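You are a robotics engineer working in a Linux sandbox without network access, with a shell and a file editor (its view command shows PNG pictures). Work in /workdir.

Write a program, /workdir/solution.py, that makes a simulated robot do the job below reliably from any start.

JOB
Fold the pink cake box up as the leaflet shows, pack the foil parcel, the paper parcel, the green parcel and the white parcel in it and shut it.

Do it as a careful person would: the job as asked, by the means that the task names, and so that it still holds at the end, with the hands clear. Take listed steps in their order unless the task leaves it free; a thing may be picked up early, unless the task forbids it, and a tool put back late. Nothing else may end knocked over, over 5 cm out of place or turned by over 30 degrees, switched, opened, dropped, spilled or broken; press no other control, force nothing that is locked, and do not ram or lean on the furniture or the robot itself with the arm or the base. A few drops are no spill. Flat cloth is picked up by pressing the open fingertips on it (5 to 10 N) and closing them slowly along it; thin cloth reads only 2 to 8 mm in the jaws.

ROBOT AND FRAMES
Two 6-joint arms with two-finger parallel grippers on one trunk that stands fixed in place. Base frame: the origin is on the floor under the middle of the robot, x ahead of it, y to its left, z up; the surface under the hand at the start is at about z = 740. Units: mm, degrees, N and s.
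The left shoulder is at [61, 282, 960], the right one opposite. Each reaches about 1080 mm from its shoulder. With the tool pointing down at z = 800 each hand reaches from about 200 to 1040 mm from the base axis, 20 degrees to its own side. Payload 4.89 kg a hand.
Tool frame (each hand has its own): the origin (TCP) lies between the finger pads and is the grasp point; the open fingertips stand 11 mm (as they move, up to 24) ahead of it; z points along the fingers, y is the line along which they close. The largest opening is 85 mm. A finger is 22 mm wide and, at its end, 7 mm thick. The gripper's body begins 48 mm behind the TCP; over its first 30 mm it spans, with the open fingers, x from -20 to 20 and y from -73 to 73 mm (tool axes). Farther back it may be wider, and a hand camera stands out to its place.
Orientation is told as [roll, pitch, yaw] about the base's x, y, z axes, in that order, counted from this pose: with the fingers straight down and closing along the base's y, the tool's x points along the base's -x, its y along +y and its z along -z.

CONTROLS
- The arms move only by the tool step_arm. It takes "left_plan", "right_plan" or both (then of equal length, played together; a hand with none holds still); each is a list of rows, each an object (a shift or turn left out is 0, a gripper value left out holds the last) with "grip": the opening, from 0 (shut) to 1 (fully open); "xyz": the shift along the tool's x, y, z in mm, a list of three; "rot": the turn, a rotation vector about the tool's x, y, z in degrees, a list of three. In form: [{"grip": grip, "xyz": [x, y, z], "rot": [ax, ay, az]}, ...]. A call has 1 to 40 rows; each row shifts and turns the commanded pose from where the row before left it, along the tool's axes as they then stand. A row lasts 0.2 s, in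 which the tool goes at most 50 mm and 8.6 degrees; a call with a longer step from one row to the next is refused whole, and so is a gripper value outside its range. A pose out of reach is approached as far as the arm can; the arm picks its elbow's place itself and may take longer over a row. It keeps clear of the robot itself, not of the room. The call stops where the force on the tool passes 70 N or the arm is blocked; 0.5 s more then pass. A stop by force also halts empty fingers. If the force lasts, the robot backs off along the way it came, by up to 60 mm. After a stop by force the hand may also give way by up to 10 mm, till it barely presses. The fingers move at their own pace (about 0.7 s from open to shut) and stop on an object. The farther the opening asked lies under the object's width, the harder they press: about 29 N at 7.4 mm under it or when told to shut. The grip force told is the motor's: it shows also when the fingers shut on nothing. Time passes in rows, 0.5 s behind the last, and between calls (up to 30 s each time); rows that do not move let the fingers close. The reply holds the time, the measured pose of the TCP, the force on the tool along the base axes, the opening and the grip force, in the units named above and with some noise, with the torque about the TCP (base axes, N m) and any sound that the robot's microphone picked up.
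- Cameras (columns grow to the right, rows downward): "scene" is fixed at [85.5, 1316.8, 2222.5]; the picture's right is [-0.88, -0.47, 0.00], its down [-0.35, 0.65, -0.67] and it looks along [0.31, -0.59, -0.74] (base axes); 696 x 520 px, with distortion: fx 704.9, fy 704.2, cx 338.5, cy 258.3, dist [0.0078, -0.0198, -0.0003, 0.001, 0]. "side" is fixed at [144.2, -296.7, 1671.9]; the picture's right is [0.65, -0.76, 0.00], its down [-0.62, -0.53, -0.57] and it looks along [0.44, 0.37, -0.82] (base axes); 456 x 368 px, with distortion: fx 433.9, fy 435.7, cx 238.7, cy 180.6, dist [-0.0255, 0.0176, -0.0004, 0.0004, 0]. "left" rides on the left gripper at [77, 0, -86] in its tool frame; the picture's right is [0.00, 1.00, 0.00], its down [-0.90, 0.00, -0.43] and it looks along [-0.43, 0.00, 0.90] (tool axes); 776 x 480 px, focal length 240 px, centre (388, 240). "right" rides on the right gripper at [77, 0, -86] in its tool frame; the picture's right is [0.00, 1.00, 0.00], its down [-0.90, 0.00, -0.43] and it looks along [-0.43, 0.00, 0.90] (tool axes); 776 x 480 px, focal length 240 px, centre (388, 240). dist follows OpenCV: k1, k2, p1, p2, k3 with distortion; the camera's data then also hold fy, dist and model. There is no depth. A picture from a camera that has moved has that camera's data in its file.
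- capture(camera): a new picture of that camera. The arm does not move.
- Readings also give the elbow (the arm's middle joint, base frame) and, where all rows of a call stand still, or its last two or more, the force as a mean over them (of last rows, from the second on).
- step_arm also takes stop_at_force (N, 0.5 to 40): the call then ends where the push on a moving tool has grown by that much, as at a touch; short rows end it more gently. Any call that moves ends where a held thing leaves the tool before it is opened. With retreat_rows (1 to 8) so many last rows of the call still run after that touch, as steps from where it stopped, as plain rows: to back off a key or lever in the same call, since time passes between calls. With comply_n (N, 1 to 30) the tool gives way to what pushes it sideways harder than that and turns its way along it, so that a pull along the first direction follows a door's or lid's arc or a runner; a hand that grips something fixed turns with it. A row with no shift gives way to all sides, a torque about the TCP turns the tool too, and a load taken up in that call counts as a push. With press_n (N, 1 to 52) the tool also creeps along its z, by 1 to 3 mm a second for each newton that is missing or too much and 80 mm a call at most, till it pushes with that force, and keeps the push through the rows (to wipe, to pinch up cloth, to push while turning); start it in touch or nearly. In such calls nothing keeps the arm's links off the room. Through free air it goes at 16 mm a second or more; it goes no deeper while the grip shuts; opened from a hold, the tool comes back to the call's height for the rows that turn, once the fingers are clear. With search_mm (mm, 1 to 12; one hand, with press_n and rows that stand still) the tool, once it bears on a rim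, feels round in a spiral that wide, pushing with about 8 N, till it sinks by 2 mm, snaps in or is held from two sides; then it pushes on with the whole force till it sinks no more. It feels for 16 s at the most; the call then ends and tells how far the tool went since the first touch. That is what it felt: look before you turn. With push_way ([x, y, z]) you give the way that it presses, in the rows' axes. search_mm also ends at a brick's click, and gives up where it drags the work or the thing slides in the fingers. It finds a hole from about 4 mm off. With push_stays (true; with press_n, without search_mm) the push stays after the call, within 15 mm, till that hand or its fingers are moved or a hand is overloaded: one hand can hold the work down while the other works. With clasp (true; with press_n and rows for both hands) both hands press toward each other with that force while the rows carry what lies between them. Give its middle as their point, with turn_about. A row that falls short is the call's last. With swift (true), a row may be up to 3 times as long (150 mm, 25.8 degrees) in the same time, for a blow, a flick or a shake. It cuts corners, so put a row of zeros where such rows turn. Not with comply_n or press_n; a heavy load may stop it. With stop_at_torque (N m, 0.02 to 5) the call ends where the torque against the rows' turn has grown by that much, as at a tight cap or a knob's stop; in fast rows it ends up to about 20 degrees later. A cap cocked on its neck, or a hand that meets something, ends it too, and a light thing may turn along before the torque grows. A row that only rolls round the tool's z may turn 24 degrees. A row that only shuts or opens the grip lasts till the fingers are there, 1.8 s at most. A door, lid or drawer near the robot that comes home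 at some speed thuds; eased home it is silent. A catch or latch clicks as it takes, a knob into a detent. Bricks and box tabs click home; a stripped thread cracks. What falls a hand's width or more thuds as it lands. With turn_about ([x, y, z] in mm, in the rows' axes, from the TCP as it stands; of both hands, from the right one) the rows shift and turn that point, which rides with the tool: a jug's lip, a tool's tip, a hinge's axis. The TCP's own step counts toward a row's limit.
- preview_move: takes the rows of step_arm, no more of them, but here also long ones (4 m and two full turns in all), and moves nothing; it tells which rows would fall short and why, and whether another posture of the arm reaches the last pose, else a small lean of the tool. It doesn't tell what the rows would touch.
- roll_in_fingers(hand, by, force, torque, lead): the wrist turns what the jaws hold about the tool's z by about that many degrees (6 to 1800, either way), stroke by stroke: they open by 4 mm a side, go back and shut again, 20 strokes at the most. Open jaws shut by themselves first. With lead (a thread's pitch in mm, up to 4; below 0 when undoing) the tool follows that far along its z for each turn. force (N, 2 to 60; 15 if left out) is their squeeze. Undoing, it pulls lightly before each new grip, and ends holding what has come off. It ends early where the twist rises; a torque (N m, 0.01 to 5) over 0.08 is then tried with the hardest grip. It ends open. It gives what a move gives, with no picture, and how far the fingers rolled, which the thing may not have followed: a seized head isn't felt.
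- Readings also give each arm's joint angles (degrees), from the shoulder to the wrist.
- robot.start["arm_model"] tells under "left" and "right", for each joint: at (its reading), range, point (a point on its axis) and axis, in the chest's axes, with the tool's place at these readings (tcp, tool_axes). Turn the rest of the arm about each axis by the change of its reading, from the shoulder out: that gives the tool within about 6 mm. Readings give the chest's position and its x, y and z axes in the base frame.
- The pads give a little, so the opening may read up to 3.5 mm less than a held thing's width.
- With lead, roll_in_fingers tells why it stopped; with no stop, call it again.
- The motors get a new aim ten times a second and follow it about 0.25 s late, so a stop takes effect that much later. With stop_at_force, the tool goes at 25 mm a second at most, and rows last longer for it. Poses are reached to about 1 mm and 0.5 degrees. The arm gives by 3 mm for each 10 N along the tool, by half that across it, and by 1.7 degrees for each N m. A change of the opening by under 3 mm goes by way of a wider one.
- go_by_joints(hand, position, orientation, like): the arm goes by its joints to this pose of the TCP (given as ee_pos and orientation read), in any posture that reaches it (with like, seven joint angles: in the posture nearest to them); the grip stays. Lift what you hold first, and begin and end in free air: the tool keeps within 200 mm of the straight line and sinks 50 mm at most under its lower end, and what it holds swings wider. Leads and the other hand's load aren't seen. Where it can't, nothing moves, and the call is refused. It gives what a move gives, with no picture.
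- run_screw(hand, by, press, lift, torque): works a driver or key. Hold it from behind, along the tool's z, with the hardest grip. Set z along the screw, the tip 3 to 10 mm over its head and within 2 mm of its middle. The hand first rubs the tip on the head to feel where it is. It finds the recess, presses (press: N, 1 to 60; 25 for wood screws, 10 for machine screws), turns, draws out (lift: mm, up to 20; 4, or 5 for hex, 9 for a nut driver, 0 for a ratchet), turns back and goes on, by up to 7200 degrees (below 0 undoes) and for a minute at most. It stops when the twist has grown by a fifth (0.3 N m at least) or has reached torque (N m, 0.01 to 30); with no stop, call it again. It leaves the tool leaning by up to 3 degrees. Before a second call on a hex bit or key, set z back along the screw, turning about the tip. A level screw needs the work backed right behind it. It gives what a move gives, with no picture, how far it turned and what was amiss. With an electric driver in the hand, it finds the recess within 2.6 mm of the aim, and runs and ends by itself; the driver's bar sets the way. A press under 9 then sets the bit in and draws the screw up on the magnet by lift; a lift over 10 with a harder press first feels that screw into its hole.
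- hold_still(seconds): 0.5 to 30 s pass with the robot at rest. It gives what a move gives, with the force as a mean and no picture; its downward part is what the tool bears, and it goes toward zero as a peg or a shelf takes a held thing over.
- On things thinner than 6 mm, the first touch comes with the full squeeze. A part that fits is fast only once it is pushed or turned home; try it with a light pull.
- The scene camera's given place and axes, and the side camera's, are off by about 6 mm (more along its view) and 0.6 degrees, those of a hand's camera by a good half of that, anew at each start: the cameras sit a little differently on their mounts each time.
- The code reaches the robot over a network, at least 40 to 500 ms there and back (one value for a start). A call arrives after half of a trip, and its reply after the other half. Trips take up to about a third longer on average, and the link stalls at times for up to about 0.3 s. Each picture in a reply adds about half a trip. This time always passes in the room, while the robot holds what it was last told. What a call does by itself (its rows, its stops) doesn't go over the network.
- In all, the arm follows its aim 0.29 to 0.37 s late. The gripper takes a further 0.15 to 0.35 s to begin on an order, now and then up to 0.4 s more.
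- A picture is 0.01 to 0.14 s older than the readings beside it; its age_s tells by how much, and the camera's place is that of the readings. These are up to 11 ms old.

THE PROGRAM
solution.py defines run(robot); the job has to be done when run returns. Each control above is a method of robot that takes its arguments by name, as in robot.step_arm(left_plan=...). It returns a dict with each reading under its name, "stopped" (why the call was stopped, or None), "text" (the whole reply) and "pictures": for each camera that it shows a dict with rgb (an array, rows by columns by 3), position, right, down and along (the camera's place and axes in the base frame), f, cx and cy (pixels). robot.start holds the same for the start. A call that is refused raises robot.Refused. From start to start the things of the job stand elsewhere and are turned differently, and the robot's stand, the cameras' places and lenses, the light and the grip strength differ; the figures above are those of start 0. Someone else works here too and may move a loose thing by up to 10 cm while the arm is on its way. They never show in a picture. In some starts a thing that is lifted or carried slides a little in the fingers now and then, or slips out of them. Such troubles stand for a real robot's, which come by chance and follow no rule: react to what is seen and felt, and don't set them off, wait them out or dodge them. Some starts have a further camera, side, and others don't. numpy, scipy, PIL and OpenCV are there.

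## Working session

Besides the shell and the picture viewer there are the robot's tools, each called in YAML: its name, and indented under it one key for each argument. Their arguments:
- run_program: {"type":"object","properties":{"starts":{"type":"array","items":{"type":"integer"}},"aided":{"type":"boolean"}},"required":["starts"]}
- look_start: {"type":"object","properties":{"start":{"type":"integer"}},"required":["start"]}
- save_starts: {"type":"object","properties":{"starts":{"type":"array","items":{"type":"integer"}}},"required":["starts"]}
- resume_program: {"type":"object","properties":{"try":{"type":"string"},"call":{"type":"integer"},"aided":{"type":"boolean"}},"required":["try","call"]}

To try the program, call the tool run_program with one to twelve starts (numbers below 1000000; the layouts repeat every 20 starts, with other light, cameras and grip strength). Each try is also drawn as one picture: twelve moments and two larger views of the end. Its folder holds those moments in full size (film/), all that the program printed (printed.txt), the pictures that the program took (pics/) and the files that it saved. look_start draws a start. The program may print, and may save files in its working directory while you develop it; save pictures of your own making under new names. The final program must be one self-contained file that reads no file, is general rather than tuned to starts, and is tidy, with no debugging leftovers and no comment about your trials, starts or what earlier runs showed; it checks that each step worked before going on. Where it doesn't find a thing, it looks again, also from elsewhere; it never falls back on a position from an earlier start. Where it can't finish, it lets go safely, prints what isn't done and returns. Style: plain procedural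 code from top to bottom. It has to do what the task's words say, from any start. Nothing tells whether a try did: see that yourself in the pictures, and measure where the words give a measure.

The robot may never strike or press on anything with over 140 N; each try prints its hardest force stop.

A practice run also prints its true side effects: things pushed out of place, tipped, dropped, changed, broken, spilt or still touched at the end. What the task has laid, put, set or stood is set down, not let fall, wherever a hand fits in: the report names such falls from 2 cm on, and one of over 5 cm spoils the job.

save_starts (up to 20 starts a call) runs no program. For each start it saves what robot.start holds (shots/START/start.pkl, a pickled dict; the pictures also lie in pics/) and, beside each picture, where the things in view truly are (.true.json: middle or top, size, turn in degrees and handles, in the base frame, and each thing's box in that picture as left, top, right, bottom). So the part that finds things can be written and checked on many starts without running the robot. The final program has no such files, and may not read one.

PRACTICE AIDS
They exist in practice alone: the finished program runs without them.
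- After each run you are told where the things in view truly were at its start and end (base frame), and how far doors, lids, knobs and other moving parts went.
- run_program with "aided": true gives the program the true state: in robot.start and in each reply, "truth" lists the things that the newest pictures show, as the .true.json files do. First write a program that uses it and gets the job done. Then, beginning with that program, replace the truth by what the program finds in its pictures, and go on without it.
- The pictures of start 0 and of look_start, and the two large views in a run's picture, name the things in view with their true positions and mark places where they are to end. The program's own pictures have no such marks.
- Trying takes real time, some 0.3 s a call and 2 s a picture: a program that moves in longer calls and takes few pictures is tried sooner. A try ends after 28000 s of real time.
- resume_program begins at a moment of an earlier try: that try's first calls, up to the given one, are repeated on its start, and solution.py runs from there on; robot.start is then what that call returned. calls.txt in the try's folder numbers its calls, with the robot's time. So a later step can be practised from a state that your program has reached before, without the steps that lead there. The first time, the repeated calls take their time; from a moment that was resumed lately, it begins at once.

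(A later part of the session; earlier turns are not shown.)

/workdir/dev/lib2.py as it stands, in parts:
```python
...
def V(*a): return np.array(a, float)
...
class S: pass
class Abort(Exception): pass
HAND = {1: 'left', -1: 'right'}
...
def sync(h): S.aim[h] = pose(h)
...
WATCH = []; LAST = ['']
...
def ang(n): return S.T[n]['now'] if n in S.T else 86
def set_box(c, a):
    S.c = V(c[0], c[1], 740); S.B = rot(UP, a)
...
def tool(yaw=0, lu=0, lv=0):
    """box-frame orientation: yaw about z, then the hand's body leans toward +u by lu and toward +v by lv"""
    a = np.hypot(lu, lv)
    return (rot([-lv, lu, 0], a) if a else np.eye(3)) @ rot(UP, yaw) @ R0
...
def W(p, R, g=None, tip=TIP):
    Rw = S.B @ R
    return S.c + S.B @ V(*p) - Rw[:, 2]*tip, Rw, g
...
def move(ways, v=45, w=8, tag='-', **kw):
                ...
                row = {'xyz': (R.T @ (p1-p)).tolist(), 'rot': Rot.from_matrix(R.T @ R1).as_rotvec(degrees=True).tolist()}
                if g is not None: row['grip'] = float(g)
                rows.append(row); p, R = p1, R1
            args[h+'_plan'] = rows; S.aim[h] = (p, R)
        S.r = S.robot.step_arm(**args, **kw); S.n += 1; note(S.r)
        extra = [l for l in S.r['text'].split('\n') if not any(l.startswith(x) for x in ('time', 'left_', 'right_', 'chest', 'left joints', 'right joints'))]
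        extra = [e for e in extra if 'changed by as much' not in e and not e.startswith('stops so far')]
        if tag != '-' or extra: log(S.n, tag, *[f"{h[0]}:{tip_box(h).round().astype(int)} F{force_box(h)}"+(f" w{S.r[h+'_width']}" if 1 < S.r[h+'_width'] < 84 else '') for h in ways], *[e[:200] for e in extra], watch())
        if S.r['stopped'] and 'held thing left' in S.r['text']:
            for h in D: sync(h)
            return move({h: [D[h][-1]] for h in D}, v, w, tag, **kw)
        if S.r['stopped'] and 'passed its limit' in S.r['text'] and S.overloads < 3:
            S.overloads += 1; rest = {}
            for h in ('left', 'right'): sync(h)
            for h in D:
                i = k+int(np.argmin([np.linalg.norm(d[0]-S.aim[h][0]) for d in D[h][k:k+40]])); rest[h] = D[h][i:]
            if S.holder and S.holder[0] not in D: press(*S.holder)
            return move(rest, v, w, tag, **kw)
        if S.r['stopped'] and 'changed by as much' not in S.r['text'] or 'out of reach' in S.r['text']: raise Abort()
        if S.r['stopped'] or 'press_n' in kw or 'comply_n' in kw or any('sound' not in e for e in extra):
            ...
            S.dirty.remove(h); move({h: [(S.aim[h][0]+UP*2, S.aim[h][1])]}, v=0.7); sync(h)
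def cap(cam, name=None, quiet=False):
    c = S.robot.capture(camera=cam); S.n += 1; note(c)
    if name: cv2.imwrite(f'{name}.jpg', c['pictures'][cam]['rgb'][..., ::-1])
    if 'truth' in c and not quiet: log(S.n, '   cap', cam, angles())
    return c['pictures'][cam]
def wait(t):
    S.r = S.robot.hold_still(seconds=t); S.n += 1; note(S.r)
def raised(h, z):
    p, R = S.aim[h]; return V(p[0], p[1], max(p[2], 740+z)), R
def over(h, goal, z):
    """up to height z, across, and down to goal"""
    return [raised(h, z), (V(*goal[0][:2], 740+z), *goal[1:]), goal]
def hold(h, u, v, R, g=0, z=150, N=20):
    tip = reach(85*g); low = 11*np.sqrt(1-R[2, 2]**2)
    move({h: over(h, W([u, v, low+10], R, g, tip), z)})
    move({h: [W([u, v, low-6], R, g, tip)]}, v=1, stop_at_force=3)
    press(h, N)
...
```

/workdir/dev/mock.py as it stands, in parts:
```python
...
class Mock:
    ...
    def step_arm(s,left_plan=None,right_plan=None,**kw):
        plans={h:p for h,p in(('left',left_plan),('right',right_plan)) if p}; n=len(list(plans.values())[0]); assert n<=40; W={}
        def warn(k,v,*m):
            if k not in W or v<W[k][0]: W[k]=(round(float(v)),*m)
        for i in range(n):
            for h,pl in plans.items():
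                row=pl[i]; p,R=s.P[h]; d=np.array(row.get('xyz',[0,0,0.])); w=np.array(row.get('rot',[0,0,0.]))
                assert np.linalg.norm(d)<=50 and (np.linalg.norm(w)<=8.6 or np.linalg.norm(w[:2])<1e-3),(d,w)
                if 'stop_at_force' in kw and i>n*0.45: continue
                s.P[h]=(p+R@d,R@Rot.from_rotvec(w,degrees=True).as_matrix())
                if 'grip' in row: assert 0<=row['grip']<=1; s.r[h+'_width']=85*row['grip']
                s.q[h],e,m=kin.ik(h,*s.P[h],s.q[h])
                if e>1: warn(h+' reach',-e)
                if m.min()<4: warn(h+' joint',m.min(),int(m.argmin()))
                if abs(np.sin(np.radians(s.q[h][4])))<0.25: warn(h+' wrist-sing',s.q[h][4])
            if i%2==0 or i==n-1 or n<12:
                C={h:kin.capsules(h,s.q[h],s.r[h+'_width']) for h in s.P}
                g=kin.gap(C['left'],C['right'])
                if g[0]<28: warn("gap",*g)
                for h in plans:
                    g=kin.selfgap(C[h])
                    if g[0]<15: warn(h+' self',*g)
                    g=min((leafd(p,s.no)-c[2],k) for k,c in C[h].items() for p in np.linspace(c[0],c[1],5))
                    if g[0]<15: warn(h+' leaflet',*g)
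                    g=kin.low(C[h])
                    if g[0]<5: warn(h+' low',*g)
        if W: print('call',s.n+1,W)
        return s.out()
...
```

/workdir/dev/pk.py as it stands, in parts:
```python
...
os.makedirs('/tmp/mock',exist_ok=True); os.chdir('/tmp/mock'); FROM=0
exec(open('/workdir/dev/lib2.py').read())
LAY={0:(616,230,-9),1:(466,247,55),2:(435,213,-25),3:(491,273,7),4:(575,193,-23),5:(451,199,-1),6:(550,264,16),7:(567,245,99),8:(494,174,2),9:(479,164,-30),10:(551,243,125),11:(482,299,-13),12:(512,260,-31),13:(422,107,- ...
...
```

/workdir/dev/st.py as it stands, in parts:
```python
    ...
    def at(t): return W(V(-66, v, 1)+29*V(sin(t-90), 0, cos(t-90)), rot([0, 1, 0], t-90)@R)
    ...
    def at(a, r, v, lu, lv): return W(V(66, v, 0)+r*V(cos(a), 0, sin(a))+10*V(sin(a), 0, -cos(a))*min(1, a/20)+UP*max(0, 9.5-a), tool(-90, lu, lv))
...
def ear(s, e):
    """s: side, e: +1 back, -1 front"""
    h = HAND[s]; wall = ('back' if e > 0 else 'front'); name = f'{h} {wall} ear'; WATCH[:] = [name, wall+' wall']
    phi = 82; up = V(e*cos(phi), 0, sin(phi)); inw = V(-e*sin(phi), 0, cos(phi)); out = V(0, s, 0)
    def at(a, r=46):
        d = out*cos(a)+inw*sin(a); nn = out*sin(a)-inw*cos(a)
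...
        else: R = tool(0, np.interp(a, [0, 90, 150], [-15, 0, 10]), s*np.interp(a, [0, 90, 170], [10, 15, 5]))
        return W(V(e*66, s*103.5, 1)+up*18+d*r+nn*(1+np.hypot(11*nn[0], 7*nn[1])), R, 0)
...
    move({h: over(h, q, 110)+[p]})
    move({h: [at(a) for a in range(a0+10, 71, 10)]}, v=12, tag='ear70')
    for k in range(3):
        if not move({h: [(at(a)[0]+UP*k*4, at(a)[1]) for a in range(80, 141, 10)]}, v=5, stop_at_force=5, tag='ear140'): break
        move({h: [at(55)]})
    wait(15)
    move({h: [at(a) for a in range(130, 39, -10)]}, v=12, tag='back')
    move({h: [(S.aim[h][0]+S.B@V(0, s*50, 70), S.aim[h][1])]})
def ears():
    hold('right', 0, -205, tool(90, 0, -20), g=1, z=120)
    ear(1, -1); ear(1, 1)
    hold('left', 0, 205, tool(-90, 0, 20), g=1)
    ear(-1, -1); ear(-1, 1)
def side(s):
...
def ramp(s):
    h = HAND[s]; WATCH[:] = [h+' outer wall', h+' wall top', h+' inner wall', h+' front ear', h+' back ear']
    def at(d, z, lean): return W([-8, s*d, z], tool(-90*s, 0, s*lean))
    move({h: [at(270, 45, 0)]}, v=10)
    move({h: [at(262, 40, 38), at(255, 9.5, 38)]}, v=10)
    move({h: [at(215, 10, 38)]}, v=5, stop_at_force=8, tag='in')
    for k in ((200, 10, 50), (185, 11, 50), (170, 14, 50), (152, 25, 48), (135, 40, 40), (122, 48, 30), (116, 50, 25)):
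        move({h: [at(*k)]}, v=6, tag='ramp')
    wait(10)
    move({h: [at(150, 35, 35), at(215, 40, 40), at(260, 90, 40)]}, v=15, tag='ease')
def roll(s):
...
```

```bash
cd /workdir && ./L | grep -v "plough[0-9]\|located\| ramp"
```

```text
/workdir/runs/027_start18/
57 cap scene LLW=0 LID=-29 RBE=-34 RFE=-8 RIW=-0 RLW=24 ROW=0 RWT=0 TF=-0 box480,245,741 -16 t0
60 pinch r:[-69 -40 29] F[-0.8 -0.5 0.7] w2.0 FW=90 LFE=-8 box477,246,741 -16 t0
61 carried r:[-66 -41 30] F[0.1 0.6 1. ] w2.0 FW=90 LFE=-8 box510,280,742 0 t0
63 open r:[-69 -41 33] F[-0.4 0.4 0.9] w42.5 FW=85 LFE=-8 box510,280,741 0 t0
65 cap scene BW=84 FW=85 LFE=-8 LID=-32 RBE=-31 RFE=-8 RIW=-0 RLW=24 ROW=0 RWT=-0 box510,280,741 0 t0
68 hold r:[1 -205 5] F[-4. -1.7 19.6] FW=85
71 ear70 l:[-29 127 25] F[0.4 -0.5 -0.5] LFE=73
72 ear140 l:[-32 75 25] F[0.2 -0.2 0.6] LFE=144 FW=85
74 back l:[-48 146 23] F[-0.3 -0.6 0.3] LFE=86
77 ear70 l:[28 130 27] F[4.5 4.8 3.9] LBE=11 box492,277,744 4 t2
78 ear140 l:[24 117 29] F[0.8 0.2 -0.1] LBE=-0 box487,275,741 6 t0
81 ear140 l:[25 119 30] F[0.6 -0.3 0.5] LBE=6 box486,275,744 6 t2
84 ear140 l:[26 119 33] F[0.4 -0.6 -0.7] LBE=3 box486,275,745 6 t2
88 back l:[48 146 23] F[0.9 0.8 -0.4] LBE=-0 box487,261,741 7 t0
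92 hold l:[0 206 4] F[-4.1 -5.3 20.4] LBE=-0 box488,261,741 7 t0
95 ear70 r:[-29 -128 23] F[-0.6 0.4 0.1] RFE=-5 FW=92 box529,268,741 16 t0
96 ear140 r:[-31 -76 24] F[0.2 0.5 -1. ] RFE=-6 FW=92 box544,272,741 19 t0
98 back r:[-48 -145 21] F[0.9 -0.4 -0.4] RFE=-6 FW=89 box544,272,741 20 t0
101 ear70 r:[29 -128 25] F[0.2 0.3 -0.8] RBE=-28
102 ear140 r:[31 -75 24] F[0.1 0.3 0.1] RBE=-28 BW=83 box544,272,741 19 t0
104 back r:[46 -145 22] F[-0.4 0.1 0.1] RBE=-28
106 cap scene LBE=-1 LFE=85 LIW=-0 LLW=1 LOW=0 LWT=-0 RFE=-8 RIW=1 ROW=0 RWT=-1 box544,272,741 19 t0
112 hold l:[-8 45 5] F[-5.3 -2.8 27.8] RFE=-8 FW=73 BW=83
115 edge r:[-6 -256 0] F[-0.7 0.1 1.6] RWT=-1 RIW=1 RFE=-8 FW=73 BW=83
117 pried r:[-6 -145 47] F[0.3 -0.1 -0.1] ROW=0 RWT=-1 RFE=-5 FW=89 BW=83
121 in r:[-9 -215 10] F[-1.2 0.2 0.2] ROW=0 RWT=-1 RIW=1 RFE=-5 box545,272,741 19 t0
130 ease r:[-9 -260 89] F[1. -0.2 0.1] RIW=0 RFE=-5
132 straddle r:[-1 -175 69] F[0.5 0.9 0.6] w75.5 ROW=0 RWT=-1 RIW=0 RFE=-5 FW=91 BW=83
133 straddle r:[-1 -135 83] F[-0.1 0.4 0.7] w75.5 ROW=0 RWT=-1 RFE=-5 FW=91 BW=83 box545,273,741 19 t0
134 straddle r:[-1 -108 78] F[-1.9 -1.3 0.1] w75.8 ROW=0 RWT=-1 RFE=0 FW=92 BW=83
135 straddle r:[-2 -91 65] F[-3.7 -2.7 2.6] w76.7 ROW=0 RWT=-0 RFE=1 FW=92 BW=83 box547,275,741 20 t0
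136 straddle r:[-2 -85 53] F[-3.8 -3.9 3.1] w77.8 ROW=0 RWT=-0 RFE=1 FW=92 BW=83 box549,276,741 21 t0
137 straddle r:[-1 -88 45] F[-4.2 0.4 1.5] w74.9 ROW=0 RWT=-0 RFE=1 FW=92 BW=83
138 roll100 r:[-1 -88 43] F[-4.2 -6.6 15.9] w66.7 ROW=0 RWT=-0 RFE=1 FW=92 BW=83 box549,276,741 22 t0
139 roll110 r:[-1 -88 46] F[-2.1 -3.1 3.8] w60.3 stopped in row 3 (right hand): the held thing left the tool;  ROW=0 RWT=-0 RFE=1 FW=92 BW=83
140 roll110 r:[-1 -88 46] F[-2.3 -1.8 4.4] w60.3 stopped in row 5 (right hand): the held thing left the tool;  ROW=0 RWT=-0 RFE=1 FW=92 BW=83
141 roll110 r:[0 -88 46] F[-2.5 -2.1 5.5] w61.4 stopped in row 5 (right hand): the held thing left the tool;  ROW=0 RWT=-0 RFE=1 FW=92 BW=83
142 roll110 r:[0 -88 46] F[-2.6 -1.4 4.9] w61.4 stopped in row 5 (right hand): the held thing left the tool;  ROW=0 RWT=-0 RFE=1 FW=92 BW=83
143 roll110 r:[0 -88 46] F[-1.9 -1.8 5. ] w61.4 stopped in row 5 (right hand): the held thing left the tool;  ROW=0 RWT=-0 RFE=1 FW=92 BW=83
144 roll110 r:[0 -88 46] F[-2.5 -0.9 4.3] w60.8 stopped in row 5 (right hand): the held thing left the tool;  ROW=0 RWT=-0 RFE=1 FW=92 BW=83
145 roll110 r:[0 -88 46] F[-2.2 -0.6 6.9] w60.8 stopped in row 5 (right hand): the held thing left the tool;  ROW=0 RWT=-0 RFE=1 FW=92 BW=83
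146 roll110 r:[0 -88 46] F[-2.3 -1.3 5.2] w60.3 stopped in row 5 (right hand): the held thing left the tool;  ROW=0 RWT=-0 RFE=1 FW=92 BW=83
147 roll110 r:[0 -88 46] F[-2.1 -0.9 5.6] w60.6 stopped in row 5 (right hand): the held thing left the tool;  ROW=0 RWT=-0 RFE=1 FW=92 BW=83
148 roll110 r:[0 -88 46] F[-2.4 -2.8 6.4] w61.3 stopped in row 5 (right hand): the held thing left the tool;  ROW=0 RWT=-0 RFE=1 FW=92 BW=83
149 roll110 r:[0 -88 46] F[-2.3 -1.3 5.7] w60.8 stopped in row 5 (right hand): the held thing left the tool;  ROW=0 RWT=-0 RFE=1 FW=92 BW=83 box550,276,741 22 t0
150 roll110 r:[0 -88 46] F[-1.8 -1.9 5.9] w60.8 stopped in row 5 (right hand): the held thing left the tool;  ROW=0 RWT=-0 RFE=1 FW=92 BW=83
151 roll110 r:[0 -88 46] F[-2.2 -1.4 3.5] w60.5 stopped in row 5 (right hand): the held thing left the tool;  ROW=0 RWT=-0 RFE=1 FW=92 BW=83
152 roll110 r:[0 -88 46] F[-1.9 -3.3 4.3] w60.5 stopped in row 5 (right hand): the held thing left the tool;  ROW=0 RWT=-0 RFE=1 FW=92 BW=83
153 roll110 r:[0 -88 46] F[-2.2 -1.7 2.8] w60.5 stopped in row 5 (right hand): the held thing left the tool;  ROW=0 RWT=-0 RFE=1 FW=92 BW=83
154 roll110 r:[1 -88 46] F[-2.5 0. 4.2] w60.7 stopped in row 5 (right hand): the held thing left the tool;  ROW=0 RWT=-0 RFE=1 FW=92 BW=83
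155 roll110 r:[1 -88 46] F[-2.3 -0.8 4.6] w60.6 stopped in row 5 (right hand): the held thing left the tool;  ROW=0 RWT=-0 RFE=1 FW=92 BW=83
156 roll110 r:[1 -88 46] F[-1.8 -1.5 4. ] w60.8 stopped in row 5 (right hand): the held thing left the tool;  ROW=0 RWT=-0 RFE=1 FW=92 BW=83
157 roll110 r:[1 -88 46] F[-2.7 -2.4 5.1] w60.8 stopped in row 5 (right hand): the held thing left the tool;  ROW=0 RWT=-0 RFE=1 FW=92 BW=83
158 roll110 r:[1 -88 46] F[-2.2 -1.3 4.6] w60.4 stopped in row 5 (right hand): the held thing left the tool;  ROW=0 RWT=-0 RFE=1 FW=92 BW=83
159 roll110 r:[1 -88 46] F[-1.6 -0.8 3.9] w60.4 stopped in row 5 (right hand): the held thing left the tool;  ROW=0 RWT=-0 RFE=1 FW=92 BW=83
160 roll110 r:[1 -88 46] F[-1.1 -0.2 2.7] w60.4 stopped in row 5 (right hand): the held thing left the tool;  ROW=0 RWT=-0 RFE=1 FW=92 BW=83
161 roll110 r:[1 -88 46] F[-1.8 -0.4 2.1] w60.1 stopped in row 5 (right hand): the held thing left the tool;  ROW=0 RWT=-0 RFE=1 FW=92 BW=83
162 roll110 r:[1 -89 45] F[-2.4 -7.4 25.4] w63.1 ROW=0 RWT=-0 RFE=1 FW=92 BW=83
163 roll120 r:[1 -89 48] F[-4.9 -9.8 36.6] w60.5 ROW=0 RWT=-0 RFE=1 FW=92 BW=83
164 roll130 r:[0 -87 52] F[-4.1 -0.9 7.3] w51.5 stopped in row 2 (right hand): the held thing left the tool;  ROW=0 RWT=-0 RFE=1 FW=92 BW=83
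165 roll130 r:[1 -87 52] F[-10.8 -3.6 54. ] w52.4 ROW=0 RWT=-0 RFE=1 FW=92 BW=83
166 roll140 r:[1 -88 54] F[-5.1 -2.5 9.3] w48.4 stopped in row 3 (right hand): the held thing left the tool;  ROW=0 RWT=-0 RFE=1 FW=92 BW=83
167 roll140 r:[1 -87 55] F[-14.8 -3.3 66.9] w44.7 ROW=0 RWT=-0 RFE=1 FW=92 BW=83 box550,277,741 22 t0
168 roll150 r:[2 -87 57] F[-1.4 -1.1 11.2] w39.5 stopped in row 2 (right hand): the force on the tool passed its limit at 72 N (the readings are from after the stop);  ROW=0 RWT=-0 RFE=1 FW=92 BW=83 box551,277,741 23 t0
169 hold l:[-4 48 5] F[-4.9 -2.1 29.3] ROW=0 RWT=-0 RFE=1 FW=92 BW=83 box552,278,741 23 t0
170 roll150 r:[3 -86 58] F[-3.2 -1.9 6. ] w35.6 stopped in row 10 (right hand): the held thing left the tool;  ROW=0 RWT=-0 RFE=1 FW=92 BW=83
171 roll150 r:[3 -86 58] F[-1.5 -0.4 4.8] w33.8 stopped in row 10 (right hand): the held thing left the tool;  ROW=0 RWT=-0 RFE=1 FW=92 BW=83
172 roll150 r:[3 -86 59] F[-1. -0.5 6.5] w33.8 stopped in row 8 (right hand): the held thing left the tool;  ROW=0 RWT=-0 RFE=1 FW=92 BW=83 box552,278,741 24 t0
173 roll150 r:[3 -86 59] F[-1.5 -0.4 4.4] w33.8 stopped in row 8 (right hand): the held thing left the tool;  ROW=0 RWT=-0 RFE=1 FW=92 BW=83
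174 roll150 r:[4 -86 59] F[-0.8 -2.4 4.4] w33.8 stopped in row 8 (right hand): the held thing left the tool;  ROW=0 RWT=-0 RFE=1 FW=92 BW=83 box553,278,741 24 t0
175 roll150 r:[4 -86 59] F[-1. -1.3 2.6] w33.7 stopped in row 8 (right hand): the held thing left the tool;  ROW=0 RWT=-0 RFE=1 FW=92 BW=83
176 roll150 r:[4 -86 59] F[-2.2 -0.8 4.7] w33.7 stopped in row 8 (right hand): the held thing left the tool;  ROW=0 RWT=-0 RFE=1 FW=92 BW=83
177 roll150 r:[4 -86 59] F[-1.3 -1.9 5.3] w33.7 stopped in row 8 (right hand): the held thing left the tool;  ROW=0 RWT=-0 RFE=1 FW=92 BW=83
178 roll150 r:[4 -85 59] F[-1. -1. 3.1] w33.7 stopped in row 8 (right hand): the held thing left the tool;  ROW=0 RWT=-0 RFE=1 FW=92 BW=83
179 roll150 r:[4 -85 59] F[-3.2 -2.4 4.1] w33.7 stopped in row 8 (right hand): the held thing left the tool;  ROW=0 RWT=-0 RFE=1 FW=92 BW=83
180 roll150 r:[4 -85 59] F[-1.8 -2.1 3.4] w33.7 stopped in row 8 (right hand): the held thing left the tool;  ROW=0 RWT=-0 RFE=1 FW=92 BW=83
181 roll150 r:[4 -85 59] F[-1.8 -1.7 4.4] w33.0 stopped in row 8 (right hand): the held thing left the tool;  ROW=0 RWT=-0 RFE=1 FW=92 BW=83
182 roll150 r:[4 -85 59] F[-1.7 -2.9 2.3] w33.0 stopped in row 7 (right hand): the held thing left the tool;  ROW=0 RWT=-0 RFE=1 FW=92 BW=83
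183 roll150 r:[4 -85 59] F[-1.7 -2. 4.4] w33.0 stopped in row 8 (right hand): the held thing left the tool;  ROW=0 RWT=-0 RFE=1 FW=92 BW=83
184 roll150 r:[4 -85 59] F[-0.7 -1.3 3.7] w33.0 stopped in row 7 (right hand): the held thing left the tool;  ROW=0 RWT=-0 RFE=1 FW=92 BW=83
185 roll150 r:[4 -85 59] F[-1.9 -3.4 4.9] w33.0 stopped in row 6 (right hand): the held thing left the tool;  ROW=0 RWT=-0 RFE=1 FW=92 BW=83
186 roll150 r:[4 -85 59] F[-1.1 -2. 2.1] w33.0 stopped in row 7 (right hand): the held thing left the tool;  ROW=0 RWT=-0 RFE=1 FW=92 BW=83 box553,279,741 24 t0
187 roll150 r:[5 -85 59] F[-2.2 -2.3 3.7] w33.0 stopped in row 8 (right hand): the held thing left the tool;  ROW=0 RWT=-0 RFE=1 FW=92 BW=83
188 roll150 r:[5 -85 59] F[-1.2 -1.3 4.4] w33.0 stopped in row 7 (right hand): the held thing left the tool;  ROW=0 RWT=-0 RFE=1 FW=92 BW=83
189 roll150 r:[5 -85 59] F[-1.3 -2.1 4.6] w33.0 stopped in row 7 (right hand): the held thing left the tool;  ROW=0 RWT=-0 RFE=1 FW=92 BW=83
190 roll150 r:[4 -85 59] F[-0.4 0.5 2.9] w33.0 stopped in row 7 (right hand): the held thing left the tool;  ROW=0 RWT=-0 RFE=1 FW=92 BW=83 box554,279,741 24 t0
191 roll150 r:[5 -85 59] F[-1.8 -0.6 3. ] w33.0 stopped in row 7 (right hand): the held thing left the tool;  ROW=0 RWT=-0 RFE=1 FW=92 BW=83
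192 roll150 r:[5 -85 59] F[-0.8 -0.2 3.8] w33.0 stopped in row 6 (right hand): the held thing left the tool;  ROW=0 RWT=-0 RFE=1 FW=92 BW=83
193 roll150 r:[5 -85 59] F[-2.6 -0.2 3.8] w32.6 stopped in row 7 (right hand): the held thing left the tool;  ROW=0 RWT=-0 RFE=1 FW=92 BW=83
194 roll150 r:[4 -85 59] F[-2.1 2.3 5.2] w32.6 stopped in row 9 (right hand): the held thing left the tool;  ROW=0 RWT=-0 RFE=1 FW=92 BW=83
195 roll150 r:[5 -86 59] F[-2. 3.1 7.5] w34.2 stopped in row 14 (right hand): the force on the tool passed its limit at 71 N (the readings are from after the stop);  ROW=0 RWT=-0 RFE=1 FW=92 BW=83
196 hold l:[-2 49 5] F[-5.3 -5.1 30. ] ROW=0 RWT=-0 RFE=1 FW=92 BW=83 box554,278,741 24 t0
197 roll150 r:[6 -86 59] F[-5.6 2. 11.2] w32.7 stopped in row 14 (right hand): the force on the tool passed its limit at 71 N (the readings are from after the stop);  ROW=0 RWT=-0 RFE=1 FW=92 BW=83 box554,279,741 24 t0
198 hold l:[-2 49 5] F[-5.5 -4.4 26.9] ROW=0 RWT=-0 RFE=1 FW=92 BW=83
199 roll150 r:[6 -87 59] F[-3.1 4.4 8.8] w34.1 stopped in row 14 (right hand): the force on the tool passed its limit at 74 N (the readings are from after the stop);  ROW=0 RWT=-0 RFE=1 FW=92 BW=83
ABORT [-16.2, 20.9, 0.0, 132.8, 149.5, 72.9, -107.3] [38.1, 41.6, 0.0, 88.7, 143.6, 75.3, 39.2]
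```

```bash
cd /workdir && python3 - <<'E'
s=open('dev/lib2.py').read()
s=s.replace("""        if S.r['stopped'] and 'held thing left' in S.r['text']:
            for h in D: sync(h)
""","""        if S.r['stopped'] and 'held thing left' in S.r['text']:
            S.overloads += 0.5; need(S.overloads < 4)
            for h in D: sync(h); S.dirty.add(h)
""")
s=s.replace("def cap(cam,","def need(ok):\n    if not ok and not hasattr(S.robot, 'mock'): cap('left', 'abort_l'); cap('right', 'abort_r'); raise Abort()\ndef cap(cam,")
open('dev/lib2.py','w').write(s)
s=open('dev/st.py').read()
s=s.replace("if e > 0: R = tool(0, np.interp(a, [-60, 0, 40, 90, 150], [20, 10, -5, -20, -25]), s*np.interp(a, [0, 60, 120, 170], [38, 35, 15, 5]))",
 "if e > 0: R = tool(-90*s, np.interp(a, [-40, 0, 40, 90, 150], [15, 10, 0, -20, -28]), s*np.interp(a, [0, 60, 120, 170], [38, 33, 15, 5]))")
s=s.replace("nn*(1+np.hypot(11*nn[0], 7*nn[1]))","nn*(1+(np.hypot(11*nn[0], 7*nn[1]) if e < 0 else np.hypot(7*nn[0], 11*nn[1])))")
s=s.replace("a0 = -60 if e > 0 else -30; p = at(a0, 48); q = (p[0]+S.B@V(0, s*70, 40), p[1], 0)\n    move({h: over(h, q, 110)+[p]})",
"a0 = -40 if e > 0 else -20; p = at(a0); p = (p[0]+S.B@V(e*18, s*4, 2), p[1], 0); q = (p[0]+S.B@V(0, s*80, 30), p[1], 0)\n    move({h: over(h, q, 110)+[p]})")
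s=s.replace("for a in range(a0+10, 71, 10)]}, v=12, tag='ear70')","for a in range(a0, 71, 10)]}, v=12, tag='ear70'); need(ang(name) > 50)")
s=s.replace("    wait(15)\n    move({h: [at(a) for a in range(130","    need(ang(name) > 120); wait(15)\n    move({h: [at(a) for a in range(130")
s=s.replace("g=1, z=120)\n    ear(1, -1)","g=1, z=120, N=35)\n    ear(1, -1)").replace("hold('left', 0, 205, tool(-90, 0, 20), g=1)\n","hold('left', 0, 205, tool(-90, 0, 20), g=1, N=35)\n")
s=s.replace("    wait(10)\n    move({h: [at(150, 35, 35)","    need(ang(h+' outer wall') > 80); wait(10)\n    move({h: [at(150, 35, 35)")
open('dev/st.py','w').write(s)
s=open('dev/mock.py').read()
s=s.replace("if 'stop_at_force' in kw and i>n*0.45: continue","if kw.get('stop_at_force',9)<4.5 and i>n*0.45: continue")
open('dev/mock.py','w').write(s)
E
./B 64 "locate(); ears(); locate(); side(-1); ramp(-1); roll(-1); locate()"; BOX=510,280,0 python3 dev/mock.py 18
```

```text
call 6 {'left joint': (-2, 2), 'left self': (-17, 'w2', 'upper')}
call 7 {'left joint': (-2, 2), 'left self': (-16, 'w2', 'upper')}
call 8 {'left joint': (-1, 2), 'left self': (-8, 'w2', 'upper')}
call 52 {'right low': (3, 'cam')}
call 53 {'right low': (3, 'cam')}
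call 54 {'right low': (5, 'cam')}
mock ok
```

```bash
cd /workdir && python3 - <<'E'
s=open('dev/st.py').read()
a=s.index("        if e > 0: R = tool(-90*s"); b=s.index("    a0 = -40 if")
s=s[:a]+"""        R = tool(-90*s, e*np.interp(a, [-40, 0, 40, 90, 150], [12, 8, 0, -18, -28]), s*np.interp(a, [0, 60, 120, 170], [38, 33, 15, 5]))
        return W(V(e*66, s*103.5, 1)+up*18+d*r+nn*(1+np.hypot(7*nn[0], 11*nn[1])), R, 0)
"""+s[b:]
open('dev/st.py','w').write(s)
E
./B 64 "locate(); ears(); locate(); side(-1); ramp(-1); roll(-1); locate()"; BOX=510,280,0 python3 dev/mock.py 18
```

```text
call 52 {'right low': (3, 'cam')}
call 53 {'right low': (3, 'cam')}
call 54 {'right low': (5, 'cam')}
mock ok
```

resume_program:
  try: "027_start18"
  call: 64
  aided: true

```text
start 18: the program ran to its end; ended at 487 s after 88 calls; force stops 1, the hardest at 70 N; side effects: cake box is still touched; cake box front is still touched; picture: runs/028_start18/film.png
truly, at the start (base frame, mm): pink cake box middle [545.0, 197.0, 741.0], turned 0.0 degrees; foil parcel middle [434.0, -179.0, 754.0], turned -87.0 degrees; pink cake box inside top [545.0, 201.0, 742.0], turned 0.0 degrees; paper parcel middle [496.0, -174.0, 754.0], turned -88.0 degrees; green parcel middle [558.0, -169.0, 754.0], turned -89.0 degrees; white parcel middle [620.0, -164.0, 754.0], turned -90.0 degrees; pink cake box right outer wall middle [683.0, 196.0, 741.0], turned to 0.0 degrees (shut 90.0, open 0.0); pink cake box right wall top middle [718.0, 196.0, 741.0], turned to 0.0 degrees (shut 90.0, open 0.0); pink cake box right back ear middle [679.0, 292.0, 741.0], turned to 0.0 degrees (shut 90.0, open 0.0); pink cake box right inner wall middle [751.0, 196.0, 741.0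], turned to 0.0 degrees (shut 90.0, open 0.0); pink cake box right front ear middle [678.0, 99.0, 741.0], turned to -0.0 degrees (shut 90.0, open 0.0); serving tray middle [527.0, -172.0, 745.0], turned -88.0 degrees; pink cake box back wall middle [546.0, 295.0, 741.0], turned to -0.0 degrees (shut 90.0, open 0.0); pink cake box front wall middle [545.0, 99.0, 741.0], turned to 0.0 degrees (shut 90.0, open 0.0); pink cake box right lid wing middle [668.0, 393.0, 741.0], turned to 0.0 degrees (shut 90.0, open 0.0); pink cake box lid middle [546.0, 391.0, 741.0], turned to 0.0 degrees (shut 90.0, open 0.0)
truly, at the end (base frame, mm): pink cake box middle [531.0, 284.0, 741.0], turned -88.0 degrees; foil parcel middle [434.0, -179.0, 754.0], turned -87.0 degrees; pink cake box inside top [535.0, 284.0, 742.0], turned -88.0 degrees; paper parcel middle [496.0, -174.0, 754.0], turned -88.0 degrees; green parcel middle [558.0, -169.0, 754.0], turned -89.0 degrees; white parcel middle [620.0, -164.0, 754.0], turned -90.0 degrees; pink cake box left front ear middle [485.0, 397.0, 774.0], turned to 68.1 degrees (shut 90.0, open 0.0); pink cake box front wall middle [462.0, 282.0, 773.0], turned to 84.4 degrees (shut 90.0, open 0.0); pink cake box left back ear middle [566.0, 392.0, 774.0], turned to 83.6 degrees (shut 90.0, open 0.0); pink cake box right inner wall middle [535.0, 168.0, 807.0], turned to 80.9 degrees (shut 90.0, open 0.0); pink cake box left outer wall middle [525.0, 422.0, 741.0], turned to 0.1 degrees (shut 90.0, open 0.0); pink cake box back wall middle [600.0, 287.0, 773.0], turned to 83.9 degrees (shut 90.0, open 0.0); pink cake box right front ear middle [495.0, 178.0, 774.0], turned to 87.8 degrees (shut 90.0, open 0.0); pink cake box left wall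 top middle [524.0, 456.0, 741.0], turned to -0.8 degrees (shut 90.0, open 0.0); pink cake box right outer wall middle [535.0, 159.0, 766.0], turned to 51.8 degrees (shut 90.0, open 0.0); pink cake box right lid wing middle [643.0, 169.0, 863.0], turned to 23.5 degrees (shut 90.0, open 0.0)
truly, parts that move: pink cake box right outer wall turns from 90 (shut) to 0 (open) degrees: 0 at the start, -0.5 to 93.2 on the way, 51.8 at the end; pink cake box right wall top turns from 90 (shut) to 0 (open) degrees: 0 at the start, -0.6 to 54.4 on the way, 27 at the end; pink cake box right back ear turns from 90 (shut) to 0 (open) degrees: 0 at the start, -42.3 to 0 on the way, -34.1 at the end; pink cake box right inner wall turns from 90 (shut) to 0 (open) degrees: 0 at the start, 0 to 139.1 on the way, 80.9 at the end; pink cake box right front ear turns from 90 (shut) to 0 (open) degrees: -0 at the start, -8 to 162.3 on the way, 87.8 at the end; pink cake box back wall turns from 90 (shut) to 0 (open) degrees: -0 at the start, -0 to 86.2 on the way, 83.9 at the end; pink cake box front wall turns from 90 (shut) to 0 (open) degrees: 0 at the start, 0 to 91.1 on the way, 84.4 at the end; pink cake box right lid wing turns from 90 (shut) to 0 (open) degrees: 0 at the start, 0 to 23.9 on the way, 23.5 at the end
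```

```bash
cd /workdir && ./L | grep -v "plough[0-9]\|located\| ramp"
```

```text
/workdir/runs/028_start18/
65 cap scene BW=84 FW=85 LFE=-8 LID=-32 RBE=-31 RFE=-8 RIW=-0 RLW=24 ROW=0 RWT=-0 box510,280,741 0 t0
69 hold r:[0 -204 5] F[-8. -3.4 32.6] box510,280,741 0 t0
72 ear70 l:[-28 130 24] F[-0.3 0.8 0.2] LFE=69
73 ear140 l:[-31 75 23] F[0.5 -0.5 0.1] LFE=141 FW=88
75 back l:[-46 145 21] F[0.3 0.3 -0.4] LFE=84
78 ear70 l:[30 130 24] F[0.8 1.8 -0.4] LBE=69
79 ear140 l:[31 77 25] F[1.4 -1.1 2.3] LBE=138 BW=83
82 ear140 l:[31 73 29] F[-0.6 -0.1 0.1] LBE=141 BW=83
84 back l:[47 144 22] F[0.1 -0.1 0.7] LBE=84
88 hold l:[0 204 5] F[-4.1 -5.9 32.9] LBE=84
90 ear70 r:[-30 -131 10] F[1.1 -1.7 0.2] RFE=45 box528,285,741 4 t0
92 ear140 r:[-32 -75 24] F[0.5 -0.2 0.6] RFE=162 FW=78
94 back r:[-46 -145 21] F[0.2 -0.1 0.4] RFE=97 FW=78 box527,285,741 4 t0
97 ear70 r:[32 -131 25] F[0.1 -0.1 -0.3] RBE=-40
98 ear140 r:[27 -79 25] F[0.3 0.2 1.9] RBE=-34
101 ear140 r:[32 -75 29] F[-0.5 -0.6 0.1] RBE=-34
103 back r:[48 -145 23] F[0.4 -0.5 0. ] RBE=-34
105 cap scene LBE=84 LFE=68 LIW=1 LOW=-0 LWT=-1 RBE=-34 RIW=1 RLW=24 ROW=0 RWT=-0 box527,285,741 4 t0
111 hold l:[-9 46 5] F[-5.1 -2.6 27.2] RIW=1 RFE=97 FW=84 BW=84
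114 edge r:[-9 -257 0] F[-1.1 -0.5 0.5] ROW=0 RWT=-0 RIW=1 RFE=97 FW=84 BW=84
116 pried r:[-8 -218 47] F[-0.4 -1.2 1.3] ROW=0 RWT=14 RIW=42 RFE=97 FW=84 BW=84 box528,286,741 4 t0
120 in r:[-8 -214 9] F[-0.5 -1.1 1. ] ROW=5 RWT=4 RIW=23 RFE=97
129 ease r:[-8 -259 91] F[0.1 0.3 0.5] RWT=1 RIW=17 RFE=97 box528,287,741 4 t0
131 straddle r:[-1 -173 68] F[0.4 0.1 0.4] w75.4 ROW=61 RWT=2 RIW=18 RFE=97 FW=84 BW=84
132 straddle r:[0 -133 83] F[-0.2 0.4 0.6] w75.1 ROW=81 RWT=2 RIW=20 RFE=97 FW=84 BW=84
133 straddle r:[0 -106 79] F[-0.4 -0.5 -0.5] w75.7 ROW=91 RWT=6 RIW=25 RFE=97 RBE=-34 FW=84 BW=84
134 straddle r:[0 -89 66] F[-0.1 -1.4 0.5] w75.7 ROW=92 RWT=14 RIW=41 RFE=115 RBE=-34 FW=84 BW=84
135 straddle r:[-1 -82 53] F[-0.6 -0.5 0.2] w75.7 ROW=93 RWT=15 RIW=58 RFE=121 RBE=-34 FW=84 BW=84
136 straddle r:[-1 -87 45] F[-1.4 1.3 1.6] w73.1 ROW=87 RWT=14 RIW=78 RFE=97 RBE=-34 FW=84 BW=84
137 roll100 r:[0 -86 37] F[0.6 1. 1.3] w65.8 ROW=88 RWT=13 RIW=96 RFE=97 RBE=-34 FW=84 BW=84
138 roll110 r:[-1 -86 33] F[0.2 0.3 0.4] w59.8 ROW=90 RWT=12 RIW=107 RFE=97 RBE=-34 FW=84 BW=84
139 roll120 r:[-1 -87 28] F[0.3 0.2 0.4] w53.0 ROW=90 RWT=11 RIW=119 RFE=94 RBE=-34 FW=84 BW=84
140 roll130 r:[0 -88 24] F[-0.1 0.6 0.3] w45.9 ROW=89 RWT=10 RIW=130 RFE=89 RBE=-34 FW=84 BW=84
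141 roll140 r:[1 -90 21] F[-0.9 0.3 0.8] w39.4 ROW=90 RWT=10 RIW=138 RFE=90 RBE=-34 FW=84 BW=84
142 roll150 r:[1 -91 20] F[-0.9 1.4 0.3] w33.0 ROW=90 RWT=15 RIW=139 RFE=90 RBE=-34 FW=85 BW=84
143 roll160 r:[0 -94 19] F[0.5 1.7 1.4] w24.4 ROW=90 RWT=28 RIW=135 RFE=90 RBE=-34 FW=85 BW=84
144 roll170 r:[-1 -97 18] F[0.9 1.4 0. ] w15.5 ROW=90 RWT=42 RIW=131 RFE=90 RBE=-34 FW=85 BW=84
145 roll180 r:[0 -100 18] F[0. 7.9 -5.4] w9.4 ROW=90 RWT=50 RIW=129 RFE=90 RBE=-34 FW=85 BW=84
146 squeeze r:[-1 -100 19] F[-0.3 -0.3 -1.1] w6.9 stopped in row 1 (left hand): the force on the tool passed its limit at 70 N (the readings are from after the stop);  ROW=90 RWT=53 RIW=127 RFE=90 RBE=-34 FW=85 BW=84 box530,284,741 2 t0
147 hold l:[-7 47 5] F[-4.8 -1.9 29.8] ROW=90 RWT=53 RIW=126 RFE=90 RBE=-34 FW=85 BW=84 box531,285,741 2 t0
148 squeeze r:[-1 -100 18] F[-0.4 8.9 -2.1] w6.9 ROW=90 RWT=53 RIW=126 RFE=90 RBE=-34 FW=85 BW=84 box530,284,741 2 t0
149 down r:[-1 -100 18] F[-3. 2.8 13.4] w6.9 ROW=90 RWT=54 RIW=125 RFE=90 RBE=-34 FW=85 BW=84 box531,284,741 2 t0
150 open r:[-1 -100 19] F[0.8 0.3 -0.2] w26.2 ROW=90 RWT=43 RIW=124 RFE=90 RBE=-34 FW=85 BW=84
151 clear r:[-2 -103 129] F[-0.6 0.2 -0.5] w25.6 ROW=52 RWT=27 RIW=81 RFE=88 FW=84 BW=84
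152 cap scene BW=84 FW=84 LBE=84 LFE=68 LOW=0 LWT=-1 RFE=88 RIW=81 ROW=52 RWT=27 box531,284,741 2 t0
```

```bash
cd /workdir
cat > dev/x.py <<'E'
def test():
    h = 'right'; set_box((530, 284), 2); WATCH[:] = ['right outer wall', 'right wall top', 'right inner wall', 'front wall']
    move({h: [(*S.aim[h], 0)]*3}, tag='sq')
    for N in (25, 38, 50):
        move({h: [S.aim[h]]*8}, press_n=N, tag=f'p{N}')
    move({h: [(*S.aim[h], 0.3)]*3}, tag='open')
    move({h: [raised(h, 150)]}, tag='clear'); cap('right', 'a')
E
./B 148 "test()"
```

```text
(no output)
```

resume_program:
  try: "028_start18"
  call: 148
  aided: true

```text
start 18: the program ran to its end; ended at 496 s after 8 calls; force stops 1, the hardest at 70 N; side effects: cake box is still touched; picture: runs/029_start18/film.png
truly, at the start (base frame, mm): pink cake box middle [545.0, 197.0, 741.0], turned 0.0 degrees; foil parcel middle [434.0, -179.0, 754.0], turned -87.0 degrees; pink cake box inside top [545.0, 201.0, 742.0], turned 0.0 degrees; paper parcel middle [496.0, -174.0, 754.0], turned -88.0 degrees; green parcel middle [558.0, -169.0, 754.0], turned -89.0 degrees; white parcel middle [620.0, -164.0, 754.0], turned -90.0 degrees; pink cake box right outer wall middle [683.0, 196.0, 741.0], turned to 0.0 degrees (shut 90.0, open 0.0); pink cake box right wall top middle [718.0, 196.0, 741.0], turned to 0.0 degrees (shut 90.0, open 0.0); pink cake box right back ear middle [679.0, 292.0, 741.0], turned to 0.0 degrees (shut 90.0, open 0.0); pink cake box right inner wall middle [751.0, 196.0, 741.0], turned to 0.0 degrees (shut 90.0, open 0.0); pink cake box right front ear middle [678.0, 99.0, 741.0], turned to -0.0 degrees (shut 90.0, open 0.0); serving tray middle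 [527.0, -172.0, 745.0], turned -88.0 degrees; pink cake box back wall middle [546.0, 295.0, 741.0], turned to -0.0 degrees (shut 90.0, open 0.0); pink cake box front wall middle [545.0, 99.0, 741.0], turned to 0.0 degrees (shut 90.0, open 0.0); pink cake box right lid wing middle [668.0, 393.0, 741.0], turned to 0.0 degrees (shut 90.0, open 0.0); pink cake box lid middle [546.0, 391.0, 741.0], turned to 0.0 degrees (shut 90.0, open 0.0)
truly, at the end (base frame, mm): pink cake box middle [531.0, 285.0, 741.0], turned -88.0 degrees; foil parcel middle [434.0, -179.0, 754.0], turned -87.0 degrees; pink cake box inside top [535.0, 285.0, 742.0], turned -88.0 degrees; paper parcel middle [496.0, -174.0, 754.0], turned -88.0 degrees; green parcel middle [558.0, -169.0, 754.0], turned -89.0 degrees; white parcel middle [620.0, -164.0, 754.0], turned -90.0 degrees; pink cake box left front ear middle [485.0, 397.0, 774.0], turned to 68.1 degrees (shut 90.0, open 0.0); pink cake box front wall middle [462.0, 282.0, 773.0], turned to 84.1 degrees (shut 90.0, open 0.0); pink cake box right inner wall middle [535.0, 169.0, 806.0], turned to 80.3 degrees (shut 90.0, open 0.0); pink cake box left back ear middle [567.0, 393.0, 774.0], turned to 83.6 degrees (shut 90.0, open 0.0); pink cake box right wall top middle [536.0, 139.0, 794.0], turned to 30.2 degrees (shut 90.0, open 0.0); pink cake box left outer wall middle [526.0, 422.0, 741.0], turned to 0.7 degrees (shut 90.0, open 0.0); pink cake box right front ear middle [495.0, 178.0, 774.0], turned to 87.6 degrees (shut 90.0, open 0.0); pink cake box right outer wall middle [535.0, 159.0, 766.0], turned to 51.8 degrees (shut 90.0, open 0.0); pink cake box back wall middle [600.0, 287.0, 773.0], turned to 83.9 degrees (shut 90.0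, open 0.0); pink cake box left wall top middle [524.0, 457.0, 742.0], turned to -0.7 degrees (shut 90.0, open 0.0)
truly, parts that move: pink cake box right outer wall turns from 90 (shut) to 0 (open) degrees: 0 at the start, -0.5 to 93.2 on the way, 51.8 at the end; pink cake box right wall top turns from 90 (shut) to 0 (open) degrees: 0 at the start, -0.6 to 61.2 on the way, 30.2 at the end; pink cake box right back ear turns from 90 (shut) to 0 (open) degrees: 0 at the start, -42.3 to 0 on the way, -33.8 at the end; pink cake box right inner wall turns from 90 (shut) to 0 (open) degrees: 0 at the start, 0 to 139.1 on the way, 80.3 at the end; pink cake box right front ear turns from 90 (shut) to 0 (open) degrees: -0 at the start, -7.9 to 162.3 on the way, 87.6 at the end; pink cake box back wall turns from 90 (shut) to 0 (open) degrees: -0 at the start, -0 to 84.5 on the way, 83.9 at the end; pink cake box front wall turns from 90 (shut) to 0 (open) degrees: 0 at the start, 0 to 91.1 on the way, 84.1 at the end; pink cake box right lid wing turns from 90 (shut) to 0 (open) degrees: 0 at the start, 0 to 23.9 on the way, 23.7 at the end
```

```bash
cd /workdir && ./L | grep -v "plough[0-9]\|located\| ramp"
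```

```text
/workdir/runs/029_start18/
149 sq r:[-25 -104 19] F[1.3 10.7 -2.9] w6.9 ROW=90 RWT=53 RIW=126 FW=85 box530,284,741 2 t0
150 p25 r:[-24 -103 18] F[-5.8 2.5 24.6] w6.9 ROW=90 RWT=55 RIW=125 FW=85 box531,284,741 2 t0
151 p38 r:[-22 -104 6] F[-3. 1.9 29.3] w6.9 ROW=90 RWT=59 RIW=121 FW=85
152 p50 r:[-22 -103 2] F[-5.7 -3.2 47.6] w6.9 ROW=90 RWT=61 RIW=119 FW=85
153 open r:[-22 -103 3] F[-0.3 0. 0.1] w26.1 ROW=90 RWT=49 RIW=121 FW=84
155 clear r:[-22 -105 106] F[-0. -0.3 -0.1] w25.4 ROW=52 RWT=30 RIW=80 FW=84
156 cap right BW=84 FW=84 LBE=84 LFE=68 LOW=1 LWT=-1 RFE=88 RIW=80 ROW=52 RWT=30 box531,285,741 2 t0
```

```bash
cd /workdir && grep located runs/028*/log.txt; cat > dev/x.py <<'E'
def test(s=-1):
    h = HAND[s]; o = HAND[-s]; set_box((530, 284), 2); WATCH[:] = [h+' outer wall', h+' wall top', h+' inner wall', 'front wall']
    move({h: [(*S.aim[h], 0.13)]*3}, tag='loosen')
    move({h: [W([-8, s*103.3, 22], tool(0, -25, 0), 0.13)]}, v=5, w=4, tag='lean')
    move({h: [(*S.aim[h], 0.06)]*3}, tag='light')
    move({o: [raised(o, 130)]})
    move({o: [W([30, s*102.5, 130], tool(90*s), 0), W([30, s*102.5, 80], tool(90*s))]}, v=20, tag='over')
    move({o: [W([30, s*102.5, 55], tool(90*s))]}, v=1, stop_at_force=3, tag='touch')
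    for N in (15, 25, 35, 48):
        move({o: [S.aim[o]]*5}, press_n=N, tag=f'p{N}')
    move({o: [raised(o, 130)]}, tag='off')
    move({h: [(*S.aim[h], 0.3)]*3}, tag='open')
    move({h: [raised(h, 150)]}, tag='clear'); cap('right', 'a')
E
./B 0 "test(-1)";  python3 dev/mock.py 18; ./B 0 "test(1)";  python3 dev/mock.py 18; ./B 148 "test(-1)"
```

```text
   located [510.  279.9] 0.0 4
call 9 {'gap': (3, 'w2', 'w3')}
call 10 {'gap': (-6, 'w2', 'w3')}
call 11 {'gap': (-6, 'w2', 'w3')}
call 12 {'gap': (-6, 'w2', 'w3')}
call 13 {'gap': (-6, 'w2', 'w3')}
call 14 {'gap': (-6, 'w2', 'w3')}
call 15 {'gap': (24, 'knuckle', 'body')}
call 16 {'gap': (24, 'knuckle', 'body')}
call 17 {'gap': (25, 'knuckle', 'body')}
call 18 {'gap': (-38, 'w2', 'w3')}
mock ok
call 8 {'right reach': (-35,), 'gap': (-1, 'body', 'knuckle')}
call 9 {'right reach': (-27,), 'gap': (-5, 'body', 'knuckle')}
call 10 {'right reach': (-26,), 'gap': (-5, 'body', 'knuckle')}
call 11 {'right reach': (-26,), 'gap': (-5, 'body', 'knuckle')}
call 12 {'right reach': (-26,), 'gap': (-5, 'body', 'knuckle')}
call 13 {'right reach': (-26,), 'gap': (-5, 'body', 'knuckle')}
call 14 {'right reach': (-31,), 'gap': (7, 'body', 'knuckle')}
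call 15 {'right reach': (-31,), 'gap': (7, 'body', 'knuckle')}
call 16 {'gap': (8, 'body', 'knuckle')}
call 17 {'gap': (-13, 'body', 'body')}
mock ok
```

resume_program:
  try: "028_start18"
  call: 148
  aided: true

```text
start 18: the program ran to its end; ended at 495 s after 7 calls; force stops 0; side effects: cake box right side is still touched; cake box right inner is still touched; picture: runs/030_start18/film.png
truly, at the start (base frame, mm): pink cake box middle [545.0, 197.0, 741.0], turned 0.0 degrees; foil parcel middle [434.0, -179.0, 754.0], turned -87.0 degrees; pink cake box inside top [545.0, 201.0, 742.0], turned 0.0 degrees; paper parcel middle [496.0, -174.0, 754.0], turned -88.0 degrees; green parcel middle [558.0, -169.0, 754.0], turned -89.0 degrees; white parcel middle [620.0, -164.0, 754.0], turned -90.0 degrees; pink cake box right outer wall middle [683.0, 196.0, 741.0], turned to 0.0 degrees (shut 90.0, open 0.0); pink cake box right wall top middle [718.0, 196.0, 741.0], turned to 0.0 degrees (shut 90.0, open 0.0); pink cake box right back ear middle [679.0, 292.0, 741.0], turned to 0.0 degrees (shut 90.0, open 0.0); pink cake box right inner wall middle [751.0, 196.0, 741.0], turned to 0.0 degrees (shut 90.0, open 0.0); pink cake box right front ear middle [678.0, 99.0, 741.0], turned to -0.0 degrees (shut 90.0, open 0.0); serving tray middle [527.0, -172.0, 745.0], turned -88.0 degrees; pink cake box back wall middle [546.0, 295.0, 741.0], turned to -0.0 degrees (shut 90.0, open 0.0); pink cake box front wall middle [545.0, 99.0, 741.0], turned to 0.0 degrees (shut 90.0, open 0.0); pink cake box right lid wing middle [668.0, 393.0, 741.0], turned to 0.0 degrees (shut 90.0, open 0.0); pink cake box lid middle [546.0, 391.0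, 741.0], turned to 0.0 degrees (shut 90.0, open 0.0)
truly, at the end (base frame, mm): pink cake box middle [531.0, 282.0, 741.0], turned -88.0 degrees; foil parcel middle [434.0, -179.0, 754.0], turned -87.0 degrees; pink cake box inside top [535.0, 282.0, 742.0], turned -88.0 degrees; paper parcel middle [496.0, -174.0, 754.0], turned -88.0 degrees; green parcel middle [558.0, -169.0, 754.0], turned -89.0 degrees; white parcel middle [620.0, -164.0, 754.0], turned -90.0 degrees; pink cake box right front ear middle [496.0, 178.0, 774.0], turned to 90.0 degrees (shut 90.0, open 0.0); pink cake box right inner wall middle [535.0, 181.0, 776.0], turned to 125.3 degrees (shut 90.0, open 0.0); pink cake box right outer wall middle [535.0, 177.0, 773.0], turned to 90.4 degrees (shut 90.0, open 0.0); pink cake box right wall top middle [535.0, 179.0, 806.0], turned to 54.3 degrees (shut 90.0, open 0.0); pink cake box right lid wing middle [643.0, 166.0, 863.0], turned to 23.5 degrees (shut 90.0, open 0.0); pink cake box right back ear middle [621.0, 157.0, 770.0], turned to -33.7 degrees (shut 90.0, open 0.0); pink cake box front wall middle [463.0, 280.0, 773.0], turned to 84.9 degrees (shut 90.0, open 0.0); pink cake box lid middle [645.0, 286.0, 855.0], turned to -33.1 degrees (shut 90.0, open 0.0); pink cake box back wall middle [601.0, 285.0, 773.0], turned to 83.9 degrees (shut 90.0, open 0.0); pink cake box tuck flap middle [705.0, 288.0, 927.0], turned to -0.4 degrees (shut 90.0, open 0.0)
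truly, parts that move: pink cake box right outer wall turns from 90 (shut) to 0 (open) degrees: 0 at the start, 0 to 90.5 on the way, 90.4 at the end; pink cake box right wall top turns from 90 (shut) to 0 (open) degrees: 0 at the start, 0 to 54.3 on the way, 54.3 at the end; pink cake box right back ear turns from 90 (shut) to 0 (open) degrees: 0 at the start, -34.1 to 0 on the way, -33.7 at the end; pink cake box right inner wall turns from 90 (shut) to 0 (open) degrees: 0 at the start, 0 to 127.7 on the way, 125.3 at the end; pink cake box right front ear turns from 90 (shut) to 0 (open) degrees: -0 at the start, -0 to 90 on the way, 90 at the end; pink cake box back wall turns from 90 (shut) to 0 (open) degrees: -0 at the start, -0 to 83.9 on the way, 83.9 at the end; pink cake box front wall turns from 90 (shut) to 0 (open) degrees: 0 at the start, 0 to 85.1 on the way, 84.9 at the end; pink cake box right lid wing turns from 90 (shut) to 0 (open) degrees: 0 at the start, 0 to 23.5 on the way, 23.5 at the end
```

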